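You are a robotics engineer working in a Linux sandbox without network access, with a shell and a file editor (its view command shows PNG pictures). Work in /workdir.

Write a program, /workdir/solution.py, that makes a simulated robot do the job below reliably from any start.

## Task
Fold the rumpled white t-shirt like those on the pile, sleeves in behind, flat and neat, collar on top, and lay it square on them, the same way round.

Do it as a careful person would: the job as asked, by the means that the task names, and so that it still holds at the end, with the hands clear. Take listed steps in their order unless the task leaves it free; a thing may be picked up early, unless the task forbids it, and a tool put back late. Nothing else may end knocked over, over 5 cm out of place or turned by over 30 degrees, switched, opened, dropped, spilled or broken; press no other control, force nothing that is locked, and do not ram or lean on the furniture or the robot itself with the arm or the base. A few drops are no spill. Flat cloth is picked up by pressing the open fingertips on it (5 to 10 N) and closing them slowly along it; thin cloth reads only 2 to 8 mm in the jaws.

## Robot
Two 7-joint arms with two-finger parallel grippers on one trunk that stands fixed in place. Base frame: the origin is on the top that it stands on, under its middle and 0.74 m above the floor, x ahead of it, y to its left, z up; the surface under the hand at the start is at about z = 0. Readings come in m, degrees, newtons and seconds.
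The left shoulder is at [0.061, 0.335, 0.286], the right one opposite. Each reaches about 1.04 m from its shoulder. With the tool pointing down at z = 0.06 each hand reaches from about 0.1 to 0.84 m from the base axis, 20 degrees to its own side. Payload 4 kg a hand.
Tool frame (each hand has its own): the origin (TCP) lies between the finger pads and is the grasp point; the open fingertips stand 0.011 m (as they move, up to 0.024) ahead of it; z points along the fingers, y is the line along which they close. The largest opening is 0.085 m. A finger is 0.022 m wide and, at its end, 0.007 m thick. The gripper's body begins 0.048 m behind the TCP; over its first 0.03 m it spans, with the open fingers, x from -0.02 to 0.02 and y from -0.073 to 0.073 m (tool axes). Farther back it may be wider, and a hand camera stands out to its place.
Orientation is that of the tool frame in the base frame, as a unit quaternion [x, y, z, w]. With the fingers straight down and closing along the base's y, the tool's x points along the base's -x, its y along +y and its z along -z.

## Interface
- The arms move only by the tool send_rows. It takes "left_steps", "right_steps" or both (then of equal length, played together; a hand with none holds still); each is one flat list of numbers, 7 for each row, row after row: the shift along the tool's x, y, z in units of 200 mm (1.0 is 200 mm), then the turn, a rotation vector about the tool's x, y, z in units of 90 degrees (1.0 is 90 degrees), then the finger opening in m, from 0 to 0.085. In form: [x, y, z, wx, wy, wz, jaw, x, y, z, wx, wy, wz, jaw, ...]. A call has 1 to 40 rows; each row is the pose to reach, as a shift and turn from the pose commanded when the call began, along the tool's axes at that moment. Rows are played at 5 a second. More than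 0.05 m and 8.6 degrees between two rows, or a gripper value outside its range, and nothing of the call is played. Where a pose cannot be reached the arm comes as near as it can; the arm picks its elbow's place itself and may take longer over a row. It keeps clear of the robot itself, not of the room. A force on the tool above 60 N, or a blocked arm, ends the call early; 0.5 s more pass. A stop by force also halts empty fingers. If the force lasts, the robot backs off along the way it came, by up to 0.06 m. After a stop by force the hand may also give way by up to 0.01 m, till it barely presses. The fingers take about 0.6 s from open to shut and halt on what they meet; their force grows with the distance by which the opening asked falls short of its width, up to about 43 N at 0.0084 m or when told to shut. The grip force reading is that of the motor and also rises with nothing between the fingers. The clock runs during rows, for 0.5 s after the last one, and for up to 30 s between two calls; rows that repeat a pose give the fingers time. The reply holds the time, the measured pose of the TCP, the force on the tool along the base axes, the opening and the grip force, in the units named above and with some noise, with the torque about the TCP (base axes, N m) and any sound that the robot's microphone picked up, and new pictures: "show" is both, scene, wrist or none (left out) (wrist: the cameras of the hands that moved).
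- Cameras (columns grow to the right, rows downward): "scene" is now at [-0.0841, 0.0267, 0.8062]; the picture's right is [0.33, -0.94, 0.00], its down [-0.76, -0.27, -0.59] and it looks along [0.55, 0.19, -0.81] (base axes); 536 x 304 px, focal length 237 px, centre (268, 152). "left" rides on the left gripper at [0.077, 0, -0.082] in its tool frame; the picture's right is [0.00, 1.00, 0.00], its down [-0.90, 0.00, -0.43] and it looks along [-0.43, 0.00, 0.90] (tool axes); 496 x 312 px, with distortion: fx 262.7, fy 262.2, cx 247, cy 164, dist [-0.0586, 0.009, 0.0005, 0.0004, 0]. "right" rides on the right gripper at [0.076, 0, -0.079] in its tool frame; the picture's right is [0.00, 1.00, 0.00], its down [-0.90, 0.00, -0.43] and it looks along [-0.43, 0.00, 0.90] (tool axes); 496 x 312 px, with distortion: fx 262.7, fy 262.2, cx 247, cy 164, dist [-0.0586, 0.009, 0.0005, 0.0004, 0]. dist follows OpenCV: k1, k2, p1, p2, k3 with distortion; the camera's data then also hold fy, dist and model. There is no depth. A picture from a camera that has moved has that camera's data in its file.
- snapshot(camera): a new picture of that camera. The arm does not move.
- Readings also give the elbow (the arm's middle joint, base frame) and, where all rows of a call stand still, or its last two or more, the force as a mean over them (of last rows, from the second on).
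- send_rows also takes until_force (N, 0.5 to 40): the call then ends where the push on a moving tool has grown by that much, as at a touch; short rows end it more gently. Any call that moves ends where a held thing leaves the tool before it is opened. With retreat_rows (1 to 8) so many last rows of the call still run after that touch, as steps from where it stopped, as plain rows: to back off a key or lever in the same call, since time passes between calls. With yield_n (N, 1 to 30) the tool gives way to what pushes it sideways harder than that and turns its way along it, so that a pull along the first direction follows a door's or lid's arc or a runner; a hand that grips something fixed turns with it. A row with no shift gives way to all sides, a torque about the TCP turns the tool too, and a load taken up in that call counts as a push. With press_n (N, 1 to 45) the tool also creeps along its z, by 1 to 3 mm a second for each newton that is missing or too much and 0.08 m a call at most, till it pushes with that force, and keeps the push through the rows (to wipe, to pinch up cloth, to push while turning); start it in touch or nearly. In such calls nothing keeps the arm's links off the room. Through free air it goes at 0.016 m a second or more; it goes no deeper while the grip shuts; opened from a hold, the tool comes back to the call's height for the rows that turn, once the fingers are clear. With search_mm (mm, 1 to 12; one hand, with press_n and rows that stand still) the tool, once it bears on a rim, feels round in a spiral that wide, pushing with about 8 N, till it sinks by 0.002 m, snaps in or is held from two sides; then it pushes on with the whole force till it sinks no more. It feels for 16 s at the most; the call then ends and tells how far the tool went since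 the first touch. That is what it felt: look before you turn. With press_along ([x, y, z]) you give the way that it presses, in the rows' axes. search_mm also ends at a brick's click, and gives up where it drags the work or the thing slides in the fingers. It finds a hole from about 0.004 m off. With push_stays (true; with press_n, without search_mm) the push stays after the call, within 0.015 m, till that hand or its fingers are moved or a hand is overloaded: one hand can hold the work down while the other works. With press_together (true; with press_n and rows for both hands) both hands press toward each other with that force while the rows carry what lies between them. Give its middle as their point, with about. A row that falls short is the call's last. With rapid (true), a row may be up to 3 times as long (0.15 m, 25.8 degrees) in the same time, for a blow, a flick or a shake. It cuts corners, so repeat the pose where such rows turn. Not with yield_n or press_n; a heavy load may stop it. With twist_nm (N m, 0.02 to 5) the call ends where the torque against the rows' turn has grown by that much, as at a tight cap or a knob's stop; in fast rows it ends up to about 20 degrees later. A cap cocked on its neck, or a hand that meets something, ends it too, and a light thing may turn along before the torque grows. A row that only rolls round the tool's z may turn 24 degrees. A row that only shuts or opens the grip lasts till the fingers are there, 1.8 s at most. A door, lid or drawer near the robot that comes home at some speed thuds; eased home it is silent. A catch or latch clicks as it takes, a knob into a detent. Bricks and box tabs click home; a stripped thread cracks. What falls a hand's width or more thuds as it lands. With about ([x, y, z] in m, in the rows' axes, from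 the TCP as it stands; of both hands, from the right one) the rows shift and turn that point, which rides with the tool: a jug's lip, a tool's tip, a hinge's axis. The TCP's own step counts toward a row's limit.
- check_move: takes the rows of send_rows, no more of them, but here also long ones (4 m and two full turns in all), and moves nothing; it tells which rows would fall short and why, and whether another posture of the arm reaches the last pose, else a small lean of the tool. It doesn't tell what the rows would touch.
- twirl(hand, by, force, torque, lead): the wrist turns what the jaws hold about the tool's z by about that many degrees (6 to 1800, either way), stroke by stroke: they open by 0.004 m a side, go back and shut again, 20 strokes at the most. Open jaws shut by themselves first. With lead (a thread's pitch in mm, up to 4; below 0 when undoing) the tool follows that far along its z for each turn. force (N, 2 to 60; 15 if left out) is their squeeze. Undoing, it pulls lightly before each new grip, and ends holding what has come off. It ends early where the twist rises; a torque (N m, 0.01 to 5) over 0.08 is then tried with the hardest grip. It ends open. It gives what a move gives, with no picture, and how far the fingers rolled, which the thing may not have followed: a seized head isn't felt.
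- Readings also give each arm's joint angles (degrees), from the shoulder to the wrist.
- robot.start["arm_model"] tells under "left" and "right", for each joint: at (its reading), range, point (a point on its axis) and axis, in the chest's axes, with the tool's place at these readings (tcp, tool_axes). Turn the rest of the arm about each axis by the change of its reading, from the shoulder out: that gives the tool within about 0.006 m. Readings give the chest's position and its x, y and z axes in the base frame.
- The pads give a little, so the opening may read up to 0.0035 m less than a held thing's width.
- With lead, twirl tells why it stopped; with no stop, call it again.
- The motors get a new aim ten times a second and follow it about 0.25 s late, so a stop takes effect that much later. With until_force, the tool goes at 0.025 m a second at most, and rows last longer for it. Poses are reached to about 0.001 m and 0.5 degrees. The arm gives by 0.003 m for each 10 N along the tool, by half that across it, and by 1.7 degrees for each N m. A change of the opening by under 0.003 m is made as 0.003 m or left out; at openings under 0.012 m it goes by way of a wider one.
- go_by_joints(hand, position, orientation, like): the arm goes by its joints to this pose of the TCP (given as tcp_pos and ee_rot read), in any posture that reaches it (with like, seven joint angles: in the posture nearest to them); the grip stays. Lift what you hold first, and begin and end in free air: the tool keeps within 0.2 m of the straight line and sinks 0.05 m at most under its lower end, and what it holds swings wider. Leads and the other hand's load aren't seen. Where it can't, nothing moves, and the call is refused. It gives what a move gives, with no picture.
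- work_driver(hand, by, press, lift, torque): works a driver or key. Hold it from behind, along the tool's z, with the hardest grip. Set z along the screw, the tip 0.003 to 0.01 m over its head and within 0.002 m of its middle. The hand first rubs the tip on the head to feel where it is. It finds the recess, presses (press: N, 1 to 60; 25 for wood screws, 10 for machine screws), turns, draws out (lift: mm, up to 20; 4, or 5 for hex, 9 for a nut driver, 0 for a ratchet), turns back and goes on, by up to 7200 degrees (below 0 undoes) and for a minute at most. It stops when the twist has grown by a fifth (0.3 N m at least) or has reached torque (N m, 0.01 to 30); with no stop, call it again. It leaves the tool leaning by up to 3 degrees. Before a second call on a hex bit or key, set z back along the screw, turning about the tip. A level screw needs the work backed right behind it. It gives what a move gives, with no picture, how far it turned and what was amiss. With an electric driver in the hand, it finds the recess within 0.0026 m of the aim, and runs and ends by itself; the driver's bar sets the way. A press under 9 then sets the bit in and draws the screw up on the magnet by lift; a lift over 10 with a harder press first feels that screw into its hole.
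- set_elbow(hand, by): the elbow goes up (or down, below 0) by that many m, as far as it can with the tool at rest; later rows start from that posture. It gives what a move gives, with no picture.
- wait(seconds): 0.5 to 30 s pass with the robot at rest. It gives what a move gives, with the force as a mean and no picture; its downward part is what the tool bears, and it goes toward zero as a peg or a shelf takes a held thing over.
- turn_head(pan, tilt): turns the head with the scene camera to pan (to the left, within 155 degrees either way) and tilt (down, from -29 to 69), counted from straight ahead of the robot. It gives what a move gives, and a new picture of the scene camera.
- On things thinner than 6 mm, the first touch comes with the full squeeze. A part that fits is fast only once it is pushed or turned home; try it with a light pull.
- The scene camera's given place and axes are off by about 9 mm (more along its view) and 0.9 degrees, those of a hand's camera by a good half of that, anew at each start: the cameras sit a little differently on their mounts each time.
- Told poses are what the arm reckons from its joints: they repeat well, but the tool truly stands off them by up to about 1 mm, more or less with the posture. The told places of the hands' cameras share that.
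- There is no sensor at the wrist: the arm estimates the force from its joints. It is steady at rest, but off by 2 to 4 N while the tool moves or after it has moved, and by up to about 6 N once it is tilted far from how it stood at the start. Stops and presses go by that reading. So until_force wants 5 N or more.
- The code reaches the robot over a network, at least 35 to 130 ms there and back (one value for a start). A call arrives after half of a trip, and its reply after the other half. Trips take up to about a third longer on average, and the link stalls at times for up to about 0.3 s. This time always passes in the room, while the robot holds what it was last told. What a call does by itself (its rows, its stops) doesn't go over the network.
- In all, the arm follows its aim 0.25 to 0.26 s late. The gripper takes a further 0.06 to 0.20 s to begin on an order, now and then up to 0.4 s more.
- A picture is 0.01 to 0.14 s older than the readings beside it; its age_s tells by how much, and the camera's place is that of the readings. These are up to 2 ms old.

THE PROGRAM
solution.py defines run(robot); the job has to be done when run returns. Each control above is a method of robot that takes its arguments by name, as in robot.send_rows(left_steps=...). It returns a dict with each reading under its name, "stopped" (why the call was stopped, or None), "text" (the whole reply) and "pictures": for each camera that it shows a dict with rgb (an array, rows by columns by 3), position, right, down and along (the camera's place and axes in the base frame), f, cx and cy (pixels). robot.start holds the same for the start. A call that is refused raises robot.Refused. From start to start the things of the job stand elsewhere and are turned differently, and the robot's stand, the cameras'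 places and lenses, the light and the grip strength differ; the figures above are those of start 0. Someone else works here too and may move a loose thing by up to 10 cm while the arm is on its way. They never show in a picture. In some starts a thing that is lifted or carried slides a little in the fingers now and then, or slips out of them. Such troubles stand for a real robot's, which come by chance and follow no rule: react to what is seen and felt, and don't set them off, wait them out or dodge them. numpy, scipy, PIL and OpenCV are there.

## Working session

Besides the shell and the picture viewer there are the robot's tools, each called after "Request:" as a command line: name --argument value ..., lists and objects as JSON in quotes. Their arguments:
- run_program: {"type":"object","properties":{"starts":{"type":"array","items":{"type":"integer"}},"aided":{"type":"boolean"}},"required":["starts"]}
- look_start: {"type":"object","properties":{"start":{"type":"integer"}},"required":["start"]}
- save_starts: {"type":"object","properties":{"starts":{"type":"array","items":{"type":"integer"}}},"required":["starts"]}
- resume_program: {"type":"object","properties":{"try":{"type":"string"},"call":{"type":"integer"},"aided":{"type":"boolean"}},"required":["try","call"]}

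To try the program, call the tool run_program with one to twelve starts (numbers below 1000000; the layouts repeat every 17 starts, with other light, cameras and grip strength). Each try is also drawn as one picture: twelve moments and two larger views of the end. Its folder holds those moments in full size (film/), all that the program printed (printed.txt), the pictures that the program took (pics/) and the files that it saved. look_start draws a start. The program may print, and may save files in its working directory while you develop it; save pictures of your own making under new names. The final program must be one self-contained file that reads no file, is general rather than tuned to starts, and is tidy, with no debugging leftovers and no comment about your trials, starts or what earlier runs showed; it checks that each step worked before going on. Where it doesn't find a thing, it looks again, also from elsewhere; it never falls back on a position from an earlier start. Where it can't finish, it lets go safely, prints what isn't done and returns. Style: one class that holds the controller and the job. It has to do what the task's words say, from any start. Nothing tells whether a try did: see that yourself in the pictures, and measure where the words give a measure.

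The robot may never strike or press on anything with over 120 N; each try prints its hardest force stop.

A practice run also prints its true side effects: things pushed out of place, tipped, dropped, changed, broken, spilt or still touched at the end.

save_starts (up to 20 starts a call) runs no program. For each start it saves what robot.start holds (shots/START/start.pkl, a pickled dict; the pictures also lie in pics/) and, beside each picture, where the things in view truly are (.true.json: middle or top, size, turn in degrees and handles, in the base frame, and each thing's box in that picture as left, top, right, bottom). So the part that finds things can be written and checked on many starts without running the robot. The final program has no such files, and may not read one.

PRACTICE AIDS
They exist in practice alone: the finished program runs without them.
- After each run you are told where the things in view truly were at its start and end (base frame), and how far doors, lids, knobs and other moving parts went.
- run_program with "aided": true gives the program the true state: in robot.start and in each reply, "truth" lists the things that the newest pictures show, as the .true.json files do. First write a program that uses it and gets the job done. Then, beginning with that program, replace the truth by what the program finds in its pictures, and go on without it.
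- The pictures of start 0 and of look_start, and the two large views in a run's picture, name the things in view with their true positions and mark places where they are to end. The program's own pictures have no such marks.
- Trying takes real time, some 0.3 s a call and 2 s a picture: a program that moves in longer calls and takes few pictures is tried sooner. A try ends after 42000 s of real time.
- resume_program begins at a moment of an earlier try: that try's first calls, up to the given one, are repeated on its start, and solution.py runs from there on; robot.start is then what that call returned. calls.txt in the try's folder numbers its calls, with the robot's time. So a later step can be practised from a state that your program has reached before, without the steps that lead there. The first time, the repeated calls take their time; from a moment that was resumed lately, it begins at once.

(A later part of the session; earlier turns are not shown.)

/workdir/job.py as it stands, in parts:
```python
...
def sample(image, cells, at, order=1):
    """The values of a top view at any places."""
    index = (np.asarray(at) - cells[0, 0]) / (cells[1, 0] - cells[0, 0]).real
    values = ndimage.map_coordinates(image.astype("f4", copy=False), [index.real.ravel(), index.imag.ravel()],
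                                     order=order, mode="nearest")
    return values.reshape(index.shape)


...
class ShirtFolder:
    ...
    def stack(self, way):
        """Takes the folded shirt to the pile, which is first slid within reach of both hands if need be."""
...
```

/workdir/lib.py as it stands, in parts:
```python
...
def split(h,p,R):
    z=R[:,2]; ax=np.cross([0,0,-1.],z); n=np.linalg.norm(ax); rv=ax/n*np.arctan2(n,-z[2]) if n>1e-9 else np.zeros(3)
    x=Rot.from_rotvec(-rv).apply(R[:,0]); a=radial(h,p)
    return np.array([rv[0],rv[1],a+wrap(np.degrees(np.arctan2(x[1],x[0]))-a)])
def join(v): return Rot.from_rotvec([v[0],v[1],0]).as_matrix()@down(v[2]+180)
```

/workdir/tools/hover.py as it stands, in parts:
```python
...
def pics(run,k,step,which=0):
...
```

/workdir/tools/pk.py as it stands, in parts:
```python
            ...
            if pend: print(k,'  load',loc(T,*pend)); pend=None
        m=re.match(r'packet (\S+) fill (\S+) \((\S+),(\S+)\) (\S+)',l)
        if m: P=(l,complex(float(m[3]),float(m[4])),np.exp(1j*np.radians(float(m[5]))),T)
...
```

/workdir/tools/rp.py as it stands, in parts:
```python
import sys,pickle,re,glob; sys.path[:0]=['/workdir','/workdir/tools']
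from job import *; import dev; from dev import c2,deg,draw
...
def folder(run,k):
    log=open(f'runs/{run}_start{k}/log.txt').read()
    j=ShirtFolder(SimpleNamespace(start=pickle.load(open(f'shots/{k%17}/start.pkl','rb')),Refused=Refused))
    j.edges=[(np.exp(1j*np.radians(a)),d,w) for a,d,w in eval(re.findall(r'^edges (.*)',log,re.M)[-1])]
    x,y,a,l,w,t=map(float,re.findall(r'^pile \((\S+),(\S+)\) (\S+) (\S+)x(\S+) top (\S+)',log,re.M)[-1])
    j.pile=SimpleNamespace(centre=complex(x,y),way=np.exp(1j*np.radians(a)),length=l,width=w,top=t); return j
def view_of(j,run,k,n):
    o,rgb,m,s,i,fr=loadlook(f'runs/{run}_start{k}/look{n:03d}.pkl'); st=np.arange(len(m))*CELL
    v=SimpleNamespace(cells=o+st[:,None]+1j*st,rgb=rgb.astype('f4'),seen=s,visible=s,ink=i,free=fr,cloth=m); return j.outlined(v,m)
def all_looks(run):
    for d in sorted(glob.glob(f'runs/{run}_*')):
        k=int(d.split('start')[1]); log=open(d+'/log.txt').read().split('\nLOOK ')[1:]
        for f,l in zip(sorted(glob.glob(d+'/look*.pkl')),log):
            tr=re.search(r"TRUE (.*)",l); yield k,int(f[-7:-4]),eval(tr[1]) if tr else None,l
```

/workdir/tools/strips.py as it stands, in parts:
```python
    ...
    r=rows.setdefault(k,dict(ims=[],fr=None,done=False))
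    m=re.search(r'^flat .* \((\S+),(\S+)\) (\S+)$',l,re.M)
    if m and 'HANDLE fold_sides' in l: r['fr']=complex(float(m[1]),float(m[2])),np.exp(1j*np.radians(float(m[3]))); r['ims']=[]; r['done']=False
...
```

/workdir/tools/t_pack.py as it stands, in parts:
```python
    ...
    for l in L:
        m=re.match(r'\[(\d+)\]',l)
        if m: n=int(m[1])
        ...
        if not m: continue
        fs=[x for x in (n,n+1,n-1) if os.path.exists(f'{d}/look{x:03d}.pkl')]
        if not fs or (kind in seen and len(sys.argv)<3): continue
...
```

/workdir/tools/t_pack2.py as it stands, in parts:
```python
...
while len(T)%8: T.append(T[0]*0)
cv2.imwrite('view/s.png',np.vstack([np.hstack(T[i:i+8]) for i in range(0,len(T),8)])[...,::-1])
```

```bash
cd /workdir && cat > tools/summ2.py <<'EOF'
import sys,re,glob
for d in sorted(glob.glob(f'runs/{sys.argv[1]}_*')):
    if len(sys.argv)>2 and d.split('start')[1] not in sys.argv[2:]: continue
    out=[]
    for l in open(d+'/log.txt'):
        l=l.strip()
        if l.startswith('HANDLE'): out.append({'draw_out':'D','open_up':'O','lay_face_down':'L','fold_sides':'S','fold_in_half':'H','carry':'C'}[l.split()[1]]+(l.split()[3] if float(l.split()[3])>8 else ''))
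        elif l.startswith('PUSH'): out.append('p')
        elif l.startswith('CARRY'): out.append(l.split()[1])
        elif l.startswith('flat') and 'sha' not in l: out.append('('+' '.join(x for x in l.split()[3:7] if float(x[3:])>0.5)+')')
        elif l.startswith('sides'): out.append('['+' '.join(x[2:] if x[0]=='0' else '-' for x in l.split()[1:3])+']')
        elif l.startswith('packet'): out.append(l.split()[1].replace('0.',''))
        elif l.startswith('FAULTS'): out.append(l.split()[1][0].upper()+'{'+' '.join(x[:3]+re.sub('[a-z]{4,}','',x) for x in l.split()[2:] if float(re.sub('^[a-z]+?(?=inf|[-\\d])','',x))>0.75)+'}')
        elif l.startswith('not good'): out.append('##'+l[17:].replace('the folded shirt is not neat ','')+'##\n    ')
        elif l.startswith(('trying','not done','letting','Traceback','BUDGET','END','FINISHED','REFUSED','!!','CHECK')): out.append('<'+l[:60].replace('trying again: ','')+'>')
        elif 'STOP=' in l and 'feel_pile' not in l: out.append('<'+l[l.index('STOP='):][:50]+'>')
    print(d[5:],' '.join(out))
EOF
python3 tools/summ2.py 021
```

```text
021_start340 D D O L (end1.4) L () S [- 088] S [085 088] H 218x176 P{} p p 218x176 P{} sides C C{ple1.06} ##(pleats)##
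     D p p D O D D O L L (ple0.7 cor1.2) L (ple0.8) S [- 095] S <BUDGET>
021_start341 D D O L (cor1.6) L (end0.7 pla8.1) L () S [097 -] S [097 085] H 217x190 P{} p p p 218x190 P{} end C C{} p C{} <FINISHED> <END>
021_start343 D D O L (pla0.9) L () S [093 -] S [093 091] H 222x196 P{} p 222x195 P{} sides C C{ple1.72 ove0.96} ##(pleats)##
     D p D O L (ple3.3 end1.8) L () S [- 092] S [087 092] H 214x177 P{} p <REFUSED go_by_joints it found no way there; nothing moved [0> <the right hand cannot get there: it found no w> p <REFUSED go_by_joints it found no way there; nothing moved [0> <the right hand cannot get there: it found no w> p <REFUSED go_by_joints it found no way there; nothing moved [0> <the left hand cannot get there: it found no wa> p 214x178 P{} sides C C{ple2.50 ove0.87} ##(pleats)##
     D p D O <BUDGET>
021_start344 D D O L8.7 (pla1.4) L (pla1.4) L (pla1.4) L (pla1.3) S [- 098] S [080 098] H 231x194 P{cor0.98} end C15.8 <the arms cannot do that there> 230x194 P{cor0.98} end C15.2 <the arms cannot do that there> 231x194 P{cor0.95} end C15.2 <the arms cannot do that there> 228x193 P{cor0.90} end C14.9 <the arms cannot do that there> 229x194 P{cor0.95} end C15.6 <the arms cannot do that there> 234x189 P{bul0.85 cor1.14 siz0.90} ##(corners)##
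     D O D O16.2 <the arms cannot do that there> O17.1 <the arms cannot do that there> O17.2 <the arms cannot do that there> D O L8.3 () L () S [- 094] S [083 094] H 209x185 P{} end C <BUDGET>
021_start345 D O L (ple0.9) S [- 089] S [091 089] H 206x193 P{ple1.78} ##(pleats)##
     D D O L9.4 L (pla0.6) S [- 095] S [075 095] H 220x179 P{} sides C11.6 <REFUSED go_by_joints it found no way there; nothing moved [ > <the right hand cannot get there: it found no w> 216x178 P{} sides C 217x183 P{cor0.90} sides C C{ple2.19 cor0.77} ##(pleats)##
     D D O L L <BUDGET>
021_start347 D O <the arms have no clear way there> <the arms have no clear way there> <the arms have no clear way there> D O9.4 L8.8 (pla0.8) S [093 -] S [093 088] H 217x184 P{} p p 216x185 P{} end C C{ple0.84 cor1.08 ove1.04} ##(corners)##
     D p p D O L10.2 (ple1.0 pla1.1) L (pla1.4) L () S [- 098] S [092 098] H <!! left hand out of reach, approached as far as the arm can:> <a move ended early: out of reach> [092 098] H 221x201 P{} p p 221x201 P{} end C C{siz0.96 ove1.35} <BUDGET>
021_start348 D D O L () L () S [- 091] S [083 091] H 226x179 P{} p 226x179 P{} end C12.0 <!! left hand out of reach, approached as far as the arm can:> <a move ended early: out of reach> 226x179 P{} end C10.0 C{ple4.22 bul3.42 mid1.62 cor2.39 siz3.56 ove6.30} ##(overhang)##
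     D p D O L (cor0.6 pla1.0) L <CHECK left hand would fall short: row 12 (row 12: the arm wo> <the arms would fall short> (cor0.6 pla1.0) L <REFUSED go_by_joints it found no way there; nothing moved [ > <the left hand cannot get there: it found no wa> (cor0.7 pla1.1) S [- 087] S [084 087] H10.2 <CHECK right hand would fall short: row 11, 12 (row 11: the a> <the arms would fall short> [084 087] H10.0 <CHECK right hand would fall short: row 11, 12 (row 11: the a> <the arms would fall short> [084 087] H11.5 222x177 P{ple1.16 cor1.13} ##(pleats)##
     D D O L <BUDGET>
021_start350 D D O L (end1.1) L (cor1.4 end1.9) L8.5 (end1.5) L8.5 (end1.1) S [- 098] S [083 098] H <CHECK left hand would fall short: row 11, 12, 13 (row 11: th> <the arms would fall short> [083 098] H 213x190 P{} sides C C{cor0.92 siz0.78 ove1.43} ##(overhang)##
     D D <STOP=stopped in row 3 (right hand): the held thing> <!! stopped in row 3 (right hand): the held thing left the to> <a move ended early: stopped in row 3 (right ha> D O L8.9 L10.7 () S [- 089] S [088 089] H <CHECK left hand would fall short: row 11, 12, 13 (row 11: th> <the arms would fall short> [088 089] H <BUDGET>
021_start352 D O D O L () S [- 090] S [086 090] H 216x177 P{} p 216x178 P{} sides C C{ple1.78} ##(pleats)##
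     D p D O L (ple2.1 cor1.2 end0.6 pla0.9) L () L () S [- 087] S [090 087] H8.9 206x185 P{ple1.09 bul1.16 mid0.84 cor1.01} ##(bulges)##
     D O D <BUDGET>
021_start353 D D O L9.9 (ple0.8 pla0.9) L () S [- 095] S [088 095] H 202x190 P{bul1.03 cor0.91 siz0.92} ##(bulges)##
     D O9.8 D O L9.9 (ple1.0 pla0.7) L () S [- 090] S [093 090] H 211x177 P{} p p 211x177 P{} end C C{} p p C{} <FINISHED> <END>
021_start354 D D O L8.4 (ple2.2) L8.6 (ple1.2) L8.9 (ple1.1) S [- 103] S [086 103] H 216x198 P{} p 216x199 P{} sides C C{bul0.99 cor1.00 siz1.01 ove2.08} ##(overhang)##
     D p D D D O L L (pla18.4) L (end0.6 pla29.9) L <BUDGET>
021_start356 D D O L8.9 () L (ple0.7) S [- 090] S [084 090] H10.5 <CHECK left hand would fall short: row 12, 13 (row 12: the ar> <the arms would fall short> [084 090] H10.7 <CHECK left hand would fall short: row 12, 13 (row 12: the ar> <the arms would fall short> [084 090] H11.4 <CHECK left hand would fall short: row 12, 13 (row 12: the ar> <the arms would fall short> [084 090] H10.0 <CHECK right hand would fall short: row 11, 12 (row 11: the a> <the arms would fall short> [084 090] H11.2 <CHECK left hand would fall short: row 12, 13 (row 12: the ar> <the arms would fall short> ##the shirt could not be folded in half##
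     D D O L () L () S [- 085] S [094 085] H 221x186 P{cor0.84} end C8.2 <REFUSED go_by_joints it found no way there; nothing moved [ > <the left hand cannot get there: it found no wa> 219x186 P{} end C13.8 <the arms cannot do that there> 218x184 P{} end C11.6 <REFUSED go_by_joints it found no way there; nothing moved [ > <the left hand cannot get there: it found no wa> 221x186 P{cor0.87} end C13.2 <the arms cannot do that there> 221x186 P{} end C12.6 <the arms cannot do that there> 224x188 P{bul0.80 cor0.86} end C13.1 <the arms cannot do that there> 222x192 P{cor0.76} end C14.8 <the arms cannot do that there> 221x186 P{cor0.84} end C14.8 <the arms cannot do that there> 223x187 P{cor0.89} end C15.2 <the arms cannot do that there> ##the folded shirt could not be taken to the pile##
     D D O D O <BUDGET>
```

```bash
cd /workdir && cat > tools/loads.py <<'EOF'
import sys; sys.path[:0]=['/workdir/tools']
from rp import *
import os
# loads.py run [starts]: strip, packet, load, oblique for each round
R=[]
def tile(v,c,w,a,b,txt,res=0.0013,hw=0.135):
    loc=np.arange(a,b,-res)[:,None]+1j*np.arange(hw,-hw,-res)
    g=np.median(v.rgb[v.mask].max(-1)); im=np.stack([sample(v.rgb[...,k],v.cells,c+w*loc) for k in range(3)],-1); im=np.clip((im*(200/g)-60)*1.35,0,255).astype('u1')
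    cv2.putText(im,txt,(2,11),0,0.42,(0,0,255),1); return im
run=sys.argv[1]
for d in sorted(glob.glob(f'runs/{run}_*')):
    k=int(d.split('start')[1])
    if len(sys.argv)>2 and str(k) not in sys.argv[2:]: continue
    L=open(d+'/log.txt').read().split('\n'); n=0; j=folder(run,k); row={}; mode=''
    def V():
        x=[x for x in (n,n+1,n-1,n-2,n-3) if os.path.exists(f'{d}/look{x:03d}.pkl')][0]; return view_of(j,run,k,x)
    def flush():
        if 'P' in row: R.append(np.hstack([row.get(x,row['P']*0) for x in 'SPL']))
        row.clear()
    for l in L:
        m=re.match(r'\[(\d+)\]',l)
        if m: n=int(m[1])
        m=re.search(r'^flat .* \((\S+),(\S+)\) (\S+)$',l)
        if m: w=np.exp(1j*np.radians(float(m[3])))
        m=re.search(r'^sides .* \((\S+),(\S+)\)$',l)
        if m:
            t=tile(V(),complex(float(m[1]),float(m[2])),w,0.455,-0.035,f'{k}',0.00213,0.125); row['S']=cv2.resize(t,(t.shape[1],231))
        m=re.match(r'packet (\S+) fill (\S+) \((\S+),(\S+)\) (\S+)',l)
        if m and 'P' not in row: row['P']=tile(V(),complex(float(m[3]),float(m[4])),np.exp(1j*np.radians(float(m[5]))),0.15,-0.15,m[1])
        if l.startswith('CARRY'): mode=l[6:]
        m=re.match(r"box \['check_stack'.*?\] \((\S+),(\S+)\) (\S+) (\S+)",l)
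        if m and 'L' not in row: row['L']=tile(V(),complex(float(m[1]),float(m[2])),np.exp(1j*np.radians(float(m[3]))),0.15,-0.15,mode+' '+m[4])
        if l.startswith('not good'): flush()
    flush()
W=max(r.shape[1] for r in R); R=[cv2.copyMakeBorder(r,0,3,0,W-r.shape[1]+6,0) for r in R]
while len(R)%3: R.append(R[0]*0)
cv2.imwrite('view/s.png',np.vstack([np.hstack(R[i:i+3]) for i in range(0,len(R),3)])[...,::-1])
EOF
python3 tools/loads.py 021
```

```text
(no output)
```

View /workdir/view/s.png

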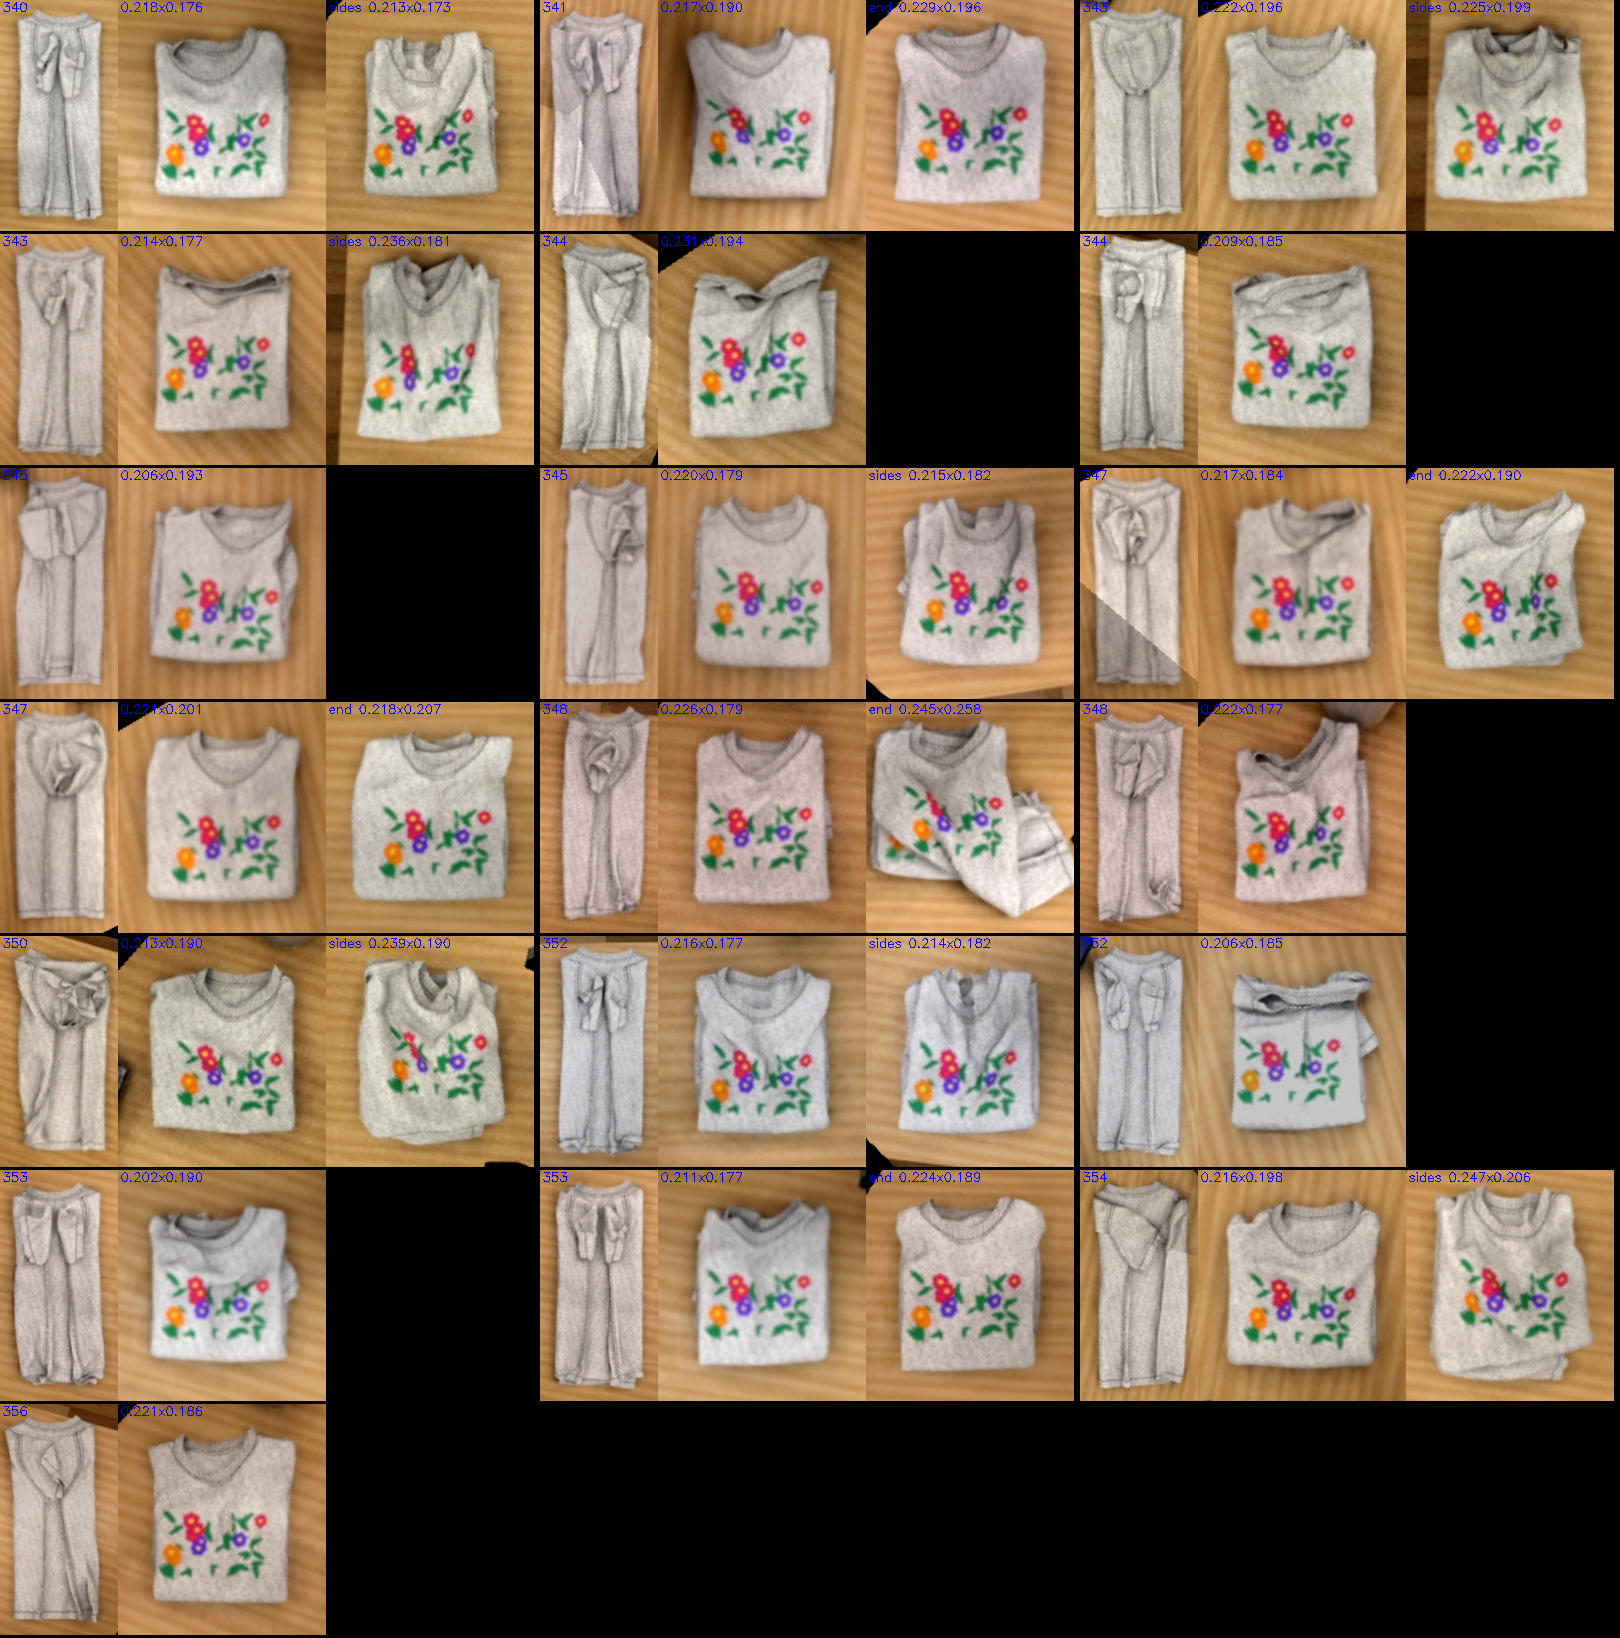

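```bash
cd /workdir && cat > tools/pinches.py <<'EOF'
import sys,re,glob
# pinches.py run who
for d in sorted(glob.glob(f'runs/{sys.argv[1]}_*')):
    L=open(d+'/log.txt').read().split('\n'); cur=None
    for i,l in enumerate(L):
        if l.startswith('HANDLE'): cur=l if sys.argv[2] in l else None; W=[]
        if cur and re.match(r'\[\d+\].* move<go<pinch',l):
            W.append(' '.join(x.split()[0]+re.search(r' w(\S+)',x)[1][2:]+' F'+re.search(r'F\[.*, (\S+)\]',x)[1] for x in L[i+1:i+3] if x.startswith('     ')))
        if cur and re.match(r'\[\d+\].* move<handle',l):
            nxt=next((x for x in L[i:] if x.startswith('FAULTS')),'')
            h=eval(cur[cur.index('{'):])
            print(d[-3:],l.split()[0],cur.split()[3],[(k[0],v[1],v[3],v[4]) for k,v in h.items()],W,'|',' '.join(x[:3]+x[-4:-1] for x in nxt.split()[2:])); cur=None
EOF
python3 tools/pinches.py 021 fold_in_half; echo; python3 tools/pinches.py 021 carry; echo; python3 tools/pinches.py 020 fold_in_half | cut -c1-130; grep -A1 'PATTED\|FINISHED' runs/021_start3{41,53}/log.txt | cut -c1-330
```

```text
340 [137] 1.8 [('l', 22, 0, 12), ('r', 12, 0, 12)] ['l0044 F-3 r0044 F-47'] | ple0.0 bul0.2 mid0.4 cor0.5 siz0.2
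341 [164] 1.4 [('r', 6, 0, 6), ('l', 12, 0, 12)] ['l0073 F90 r0059 F-67'] | ple0.0 bul0.3 mid0.1 cor0.7 siz0.3
343 [124] 1.1 [('r', 6, 0, 6), ('l', 12, 0, 12)] ['l0044 F100 r0068 F-38'] | ple0.0 bul0.1 mid0.2 cor0.5 siz0.3
343 [254] 1.8 [('l', 12, 0, 12), ('r', 22, 0, 12)] ['l0044 F-52 r0037 F-6'] | ple0.0 bul0.2 mid0.3 cor0.4 siz0.4
344 [164] 6.5 [('r', 32, 0, 12), ('l', 12, 0, 12)] ['l0064 F-12 r0076 F-47'] | ple0.3 bul0.3 mid0.5 cor0.9 siz0.7
344 [338] 2.3 [('r', 22, 0, 22), ('l', 6, 0, 12)] ['l0052 F19 r002 F-57'] | ple0.0 bul0.1 mid0.3 cor0.6 siz0.2
345 [102] 5.7 [('r', 22, 0, 12), ('l', 6, 0, 6)] ['l0043 F66 r0043 F-23'] | ple1.7 bul0.7 mid0.0 cor0.6 siz0.5
345 [185] 3.5 [('l', 22, 0, 12), ('r', 6, 0, 12)] ['l0041 F-18 r0043 F-30'] | ple0.0 bul0.3 mid0.3 cor0.6 siz0.2
347 [171] 6.9 [('r', 12, 0, 22), ('l', 12, 0, 22)] ['l0048 F69 r0048 F-112'] | ple0.0 bul0.2 mid0.0 cor0.5 siz0.0
347 [371] 5.9 [('r', 12, 0, 6), ('l', 22, 0, 12)] ['l0048 F-34 r0052 F22'] | ple0.0 bul0.1 mid0.3 cor0.5 siz0.7
348 [130] 3.8 [('r', 12, 0, 22), ('l', 12, 0, 12)] ['l0054 F30 r0088 F-70'] | ple0.0 bul0.4 mid0.3 cor0.6 siz0.5
348 [297] 11.5 [('l', 12, 0, 6), ('r', 12, 0, 32)] ['l0071 F-30 r0044 F55'] | ple1.1 bul0.2 mid0.5 cor1.1 siz0.3
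350 [159] 4.4 [('r', 12, 0, 12), ('l', 6, 0, 6)] ['l0044 F-16 r0065 F-62'] | ple0.0 bul0.2 mid0.4 cor0.4 siz0.4
350 [292] 3.1 [('r', 22, 0, 12), ('l', 6, 0, 12)] ['l0072 F-16 r0044 F-54'] | 
352 [140] 3.3 [('r', 12, 0, 22), ('l', 12, 0, 6)] ['l0084 F39 r0041 F-69'] | ple0.0 bul0.1 mid0.1 cor0.5 siz0.3
352 [285] 8.9 [('r', 32, 0, 12), ('l', 12, 0, 6)] ['l0032 F-67 r006 F-40'] | ple1.0 bul1.1 mid0.8 cor1.0 siz0.5
353 [147] 3.8 [('l', 32, 0, 12), ('r', 12, 0, 12)] ['l0036 F5 r0043 F-51'] | ple0.0 bul1.0 mid0.3 cor0.9 siz0.9
353 [277] 3.8 [('l', 32, 0, 12), ('r', 12, 0, 12)] ['l0043 F4 r0043 F-51'] | ple0.0 bul0.2 mid0.2 cor0.6 siz0.4
354 [171] 3.7 [('r', 12, 0, 6), ('l', 12, 0, 6)] ['l0044 F-30 r004 F51'] | ple0.0 bul0.2 mid0.1 cor0.5 siz0.4
356 [265] 3.7 [('r', 22, 0, 22), ('l', 6, 0, 6)] ['l0064 F-15 r0064 F-53'] | ple0.0 bul0.5 mid0.5 cor0.8 siz0.3

340 [168] 2.2 [('l', 14, -1, 15), ('r', 14, -1, 15)] ['l006 F26 r008 F104'] | ple1.0 bul0.2 mid0.5 cor0.5 siz0.3 ove0.2
341 [206] 3.4 [('l', 14, 96, 0), ('r', 23, 96, 30)] ['l0092 F-28 r0073 F3'] | ple0.0 bul0.2 mid0.1 cor0.5 siz0.1 ove0.6
343 [155] 2.6 [('l', 25, 80, 14), ('r', 14, 80, 15)] ['l0061 F48 r0071 F-75'] | ple1.7 bul0.2 mid0.3 cor0.5 siz0.5 ove0.9
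343 [303] 1.9 [('l', 14, -41, 15), ('r', 14, -41, 15)] ['l0061 F-53 r0054 F23'] | ple2.5 bul0.2 mid0.5 cor0.6 siz0.5 ove0.8
344 [350] 4.9 [('r', 33, -7, 14), ('l', 14, -7, 14)] ['l0084 F-74 r0076 F8'] | 
345 [208] 7.7 [('l', 14, -73, 14), ('r', 14, -73, 14)] ['l0056 F6 r0071 F146'] | ple0.0 bul0.6 mid0.3 cor0.9 siz0.1
345 [219] 1.6 [('r', 14, -24, 15), ('l', 14, -24, 29)] ['l0069 F32 r0064 F56'] | ple2.1 bul0.5 mid0.3 cor0.7 siz0.0 ove0.4
347 [204] 6.1 [('l', 33, 105, 0), ('r', 10, 105, 45)] ['l0068 F-30 r008 F17'] | ple0.8 bul0.6 mid0.0 cor1.0 siz0.1 ove1.0
347 [404] 4.1 [('l', 10, -73, 0), ('r', 23, -73, 29)] ['l0072 F-109 r008 F94'] | ple0.0 bul0.2 mid0.4 cor0.5 siz0.9 ove1.3
348 [170] 10.0 [('r', 33, -9, 0), ('l', 23, -9, 14)] ['l0041 F91 r0041 F11'] | ple4.2 bul3.4 mid1.6 cor2.3 siz3.5 ove6.3
350 [174] 2.8 [('r', 17, -18, 14), ('l', 25, -18, 14)] ['l0076 F97 r0061 F53'] | ple0.5 bul0.6 mid0.4 cor0.9 siz0.7 ove1.4
352 [166] 2.5 [('r', 25, 13, 14), ('l', 14, 13, 14)] ['l0041 F-135 r006 F35'] | ple1.7 bul0.3 mid0.4 cor0.5 siz0.1 ove0.5
353 [311] 6.5 [('l', 14, -6, 14), ('r', 14, -6, 14)] ['l054 F-65 r0544 F33', 'l0072 F-66 r0085 F36'] | ple0.0 bul0.3 mid0.3 cor0.6 siz0.1 ove0.4
354 [196] 3.8 [('l', 25, -95, 14), ('r', 14, -95, 29)] ['l0068 F9 r0064 F8'] | ple0.4 bul0.9 mid0.3 cor1.0 siz1.0 ove2.0

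257 [155] 1.7 [('l', 21, 0, 10), ('r', 10, 0, 10)] ['l002 F-20 r002 F-50'] | 
258 [134] 2.0 [('l', 21, 0, 10), ('r', 10, 0, 10)] ['l0043 F-89 r0029 F55'] | 
260 [199] 4.4 [('r', 20, 0, 9), ('l', 10, 0, 0)] ['l0027 F71 r0059 F-14'] | 
263 [158] 4.7 [('r', 10, 0, 10), ('l', 0, 0, 10)] ['l0044 F79 r0052 F8'] | 
264 [156] 1.6 [('l', 10, 0, 10), ('r', 21, 0, 21)] ['l0 F-60 r0036 F16', 'l03 F-62', 'l0039 F-60'] | 
265 [128] 6.3 [('r', 10, 0, 32), ('l', 0, 0, 10)] ['l0032 F135 r0023 F-67'] | 
266 [135] 1.7 [('l', 21, 0, 10), ('r', 10, 0, 10)] ['l0017 F-21 r0032 F-48'] | 
267 [130] 10.9 [('r', 10, 0, 20), ('l', 32, 0, 10)] ['l0048 F-25 r0036 F-2'] | 
277 [131] 4.2 [('r', 21, 0, 10), ('l', 21, 0, 10)] ['l002 F84 r002 F-38'] | 
281 [163] 0.7 [('l', 10, 0, 0), ('r', 10, 0, 10)] ['l0033 F-25 r0026 F-46'] | 
284 [142] 3.1 [('r', 10, 0, 0), ('l', 10, 0, 0)] ['l0029 F92 r0026 F-28'] | 
294 [178] 1.8 [('l', 10, 0, 10), ('r', 21, 0, 10)] ['l0011 F-44 r0043 F-14'] | 
runs/021_start341/log.txt:FINISHED
runs/021_start341/log.txt-   TRUE {'centre': [0.311, 0.438, 0.055], 'corners': [[0.294, 0.577, 0.055], [0.18, 0.439, 0.056], [0.331, 0.308, 0.053], [0.449, 0.443, 0.059]], 'top_z': 0.076, 'own_corners': [[0.389, 0.417, 0.056], [0.336, 0.362, 0.046], [0.317, 0.385, 0.063], [0.36, 0.442, 0.051]], 'lies_open': 0.27, 'neck': [0.402,
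--
runs/021_start341/log.txt:PATTED fold
runs/021_start341/log.txt-   TRUE {'centre': [0.311, 0.439, 0.055], 'corners': [[0.292, 0.578, 0.053], [0.18, 0.442, 0.055], [0.33, 0.308, 0.053], [0.449, 0.443, 0.059]], 'top_z': 0.076, 'own_corners': [[0.389, 0.417, 0.056], [0.335, 0.363, 0.045], [0.316, 0.385, 0.063], [0.359, 0.442, 0.051]], 'lies_open': 0.27, 'neck': [0.401,
--
runs/021_start341/log.txt:PATTED collar
runs/021_start341/log.txt-   TRUE {'centre': [0.311, 0.438, 0.054], 'corners': [[0.293, 0.577, 0.055], [0.181, 0.441, 0.055], [0.328, 0.306, 0.048], [0.451, 0.438, 0.056]], 'top_z': 0.075, 'own_corners': [[0.389, 0.416, 0.051], [0.331, 0.362, 0.044], [0.316, 0.385, 0.063], [0.359, 0.442, 0.051]], 'lies_open': 0.28, 'neck': [0.40
--
runs/021_start341/log.txt:PATTED mid
runs/021_start341/log.txt-   TRUE {'centre': [0.311, 0.438, 0.054], 'corners': [[0.293, 0.577, 0.054], [0.18, 0.441, 0.056], [0.327, 0.306, 0.048], [0.451, 0.438, 0.055]], 'top_z': 0.074, 'own_corners': [[0.39, 0.416, 0.051], [0.332, 0.362, 0.045], [0.316, 0.385, 0.062], [0.36, 0.442, 0.051]], 'lies_open': 0.28, 'neck': [0.403, 
--
runs/021_start353/log.txt:FINISHED
runs/021_start353/log.txt-   TRUE {'centre': [0.481, 0.686, 0.055], 'corners': [[0.461, 0.814, 0.057], [0.352, 0.689, 0.045], [0.49, 0.553, 0.055], [0.609, 0.688, 0.064]], 'top_z': 0.083, 'own_corners': [[0.562, 0.665, 0.059], [0.511, 0.599, 0.051], [0.477, 0.621, 0.051], [0.527, 0.746, 0.049]], 'lies_open': 0.26, 'neck': [0.553
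--
runs/021_start353/log.txt:PATTED fold
runs/021_start353/log.txt-   TRUE {'centre': [0.481, 0.686, 0.055], 'corners': [[0.461, 0.814, 0.055], [0.352, 0.69, 0.054], [0.49, 0.553, 0.055], [0.609, 0.688, 0.064]], 'top_z': 0.083, 'own_corners': [[0.561, 0.666, 0.059], [0.511, 0.599, 0.051], [0.477, 0.621, 0.051], [0.527, 0.746, 0.049]], 'lies_open': 0.26, 'neck': [0.552,
--
runs/021_start353/log.txt:PATTED collar
runs/021_start353/log.txt-   TRUE {'centre': [0.481, 0.686, 0.054], 'corners': [[0.46, 0.814, 0.055], [0.352, 0.69, 0.054], [0.499, 0.551, 0.058], [0.61, 0.685, 0.043]], 'top_z': 0.073, 'own_corners': [[0.559, 0.666, 0.053], [0.515, 0.596, 0.049], [0.476, 0.622, 0.051], [0.527, 0.746, 0.049]], 'lies_open': 0.27, 'neck': [0.548, 
--
runs/021_start353/log.txt:PATTED mid
runs/021_start353/log.txt-   TRUE {'centre': [0.481, 0.686, 0.053], 'corners': [[0.461, 0.814, 0.055], [0.352, 0.69, 0.054], [0.499, 0.551, 0.057], [0.61, 0.685, 0.042]], 'top_z': 0.073, 'own_corners': [[0.559, 0.666, 0.053], [0.516, 0.596, 0.049], [0.476, 0.622, 0.051], [0.527, 0.746, 0.049]], 'lies_open': 0.27, 'neck': [0.548,
```

```bash
cd /workdir && cat tools/hover.py; ls runs/021_start343/pics | tail -30 | tr '\n' ' '; sed -n '/^\[252\]/,/^\[258\]/p' runs/021_start343/log.txt | cut -c1-250
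```

```text
import glob,re,cv2,numpy as np,os,json,sys
# hover.py RUN step starts... : the wrist pictures above the first pinch of that step
def pics(run,k,step,which=0):
    L=open(f'runs/{run}_start{k}/log.txt').read()
    m=list(re.finditer(r'real=\S+ \d+ move<approach<handle<'+step+r'.*\n((?:     [lr] .*\n)+)',L))[which]; out=[]
    for h,pos in re.findall(r'     ([lr]) (\[.*?\])',m[1]):
        fs=glob.glob(f'runs/{run}_start{k}/pics/*_{"left" if h=="l" else "right"}.json'); p=np.array(eval(pos))
        def d(f):
            j=json.load(open(f)); r,dn,al=(np.array(j[x]) for x in ('right','down','along')); x=-0.902*dn-0.4315*al; z=-0.4315*dn+0.902*al
            return np.linalg.norm(np.array(j['position'])-0.077*x+0.082*z-p)
        out.append(cv2.imread(min(fs,key=d).replace('.json','.png')))
    g=re.search(r'go<pinch<handle\n((?:     [lr] .*\n)+)',L[m.end():]); print(k,re.sub(r' q\[.*\n',' ',g[1]).replace('     ','') if g else '')
    return out
if __name__=='__main__':
    T=[]
    for k in sys.argv[3:]:
        row=[im[0:260,60:436] for im in (pics(sys.argv[1],k,sys.argv[2])*2)[:2]]; row[0]=row[0].copy(); cv2.putText(row[0],f'{k}',(2,14),0,0.5,(0,0,255),1); T.append(np.hstack(row))
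    if len(T)%2: T.append(T[0]*0)
    cv2.imwrite('view/s.png',np.vstack([np.hstack(T[i:i+2]) for i in range(0,len(T),2)]))
345_left.json 345_left.png 345_right.json 345_right.png 352_left.json 352_left.png 355_left.json 355_left.png 357_left.json 357_left.png 360_right.json 360_right.png 365_right.json 365_right.png 367_left.json 367_left.png 370_left.json 370_left.png 376_left.json 376_left.png 378_right.json 378_right.png 381_right.json 381_right.png 386_right.json 386_right.png 390_left.json 390_left.png 390_right.json 390_right.png 
```

```bash
cd /workdir && cat > /tmp/t.py <<'EOF'
import sys; sys.path[:0]=['/workdir/tools']
from hover import *
T=[]
for k,a,b in ((343,1,-1),(344,-1,-1),(347,0,0),(341,0,0),(348,0,0)):
    row=pics('021',k,'fold_in_half',a)+pics('021',k,'carry',b); row=[im[0:260,30:466].copy() for im in row]; cv2.putText(row[0],f'{k}',(2,14),0,0.5,(0,0,255),1); T.append(np.hstack(row))
cv2.imwrite('view/s.png',np.vstack(T))
EOF
python3 /tmp/t.py > /dev/null
```

```text
(no output)
```

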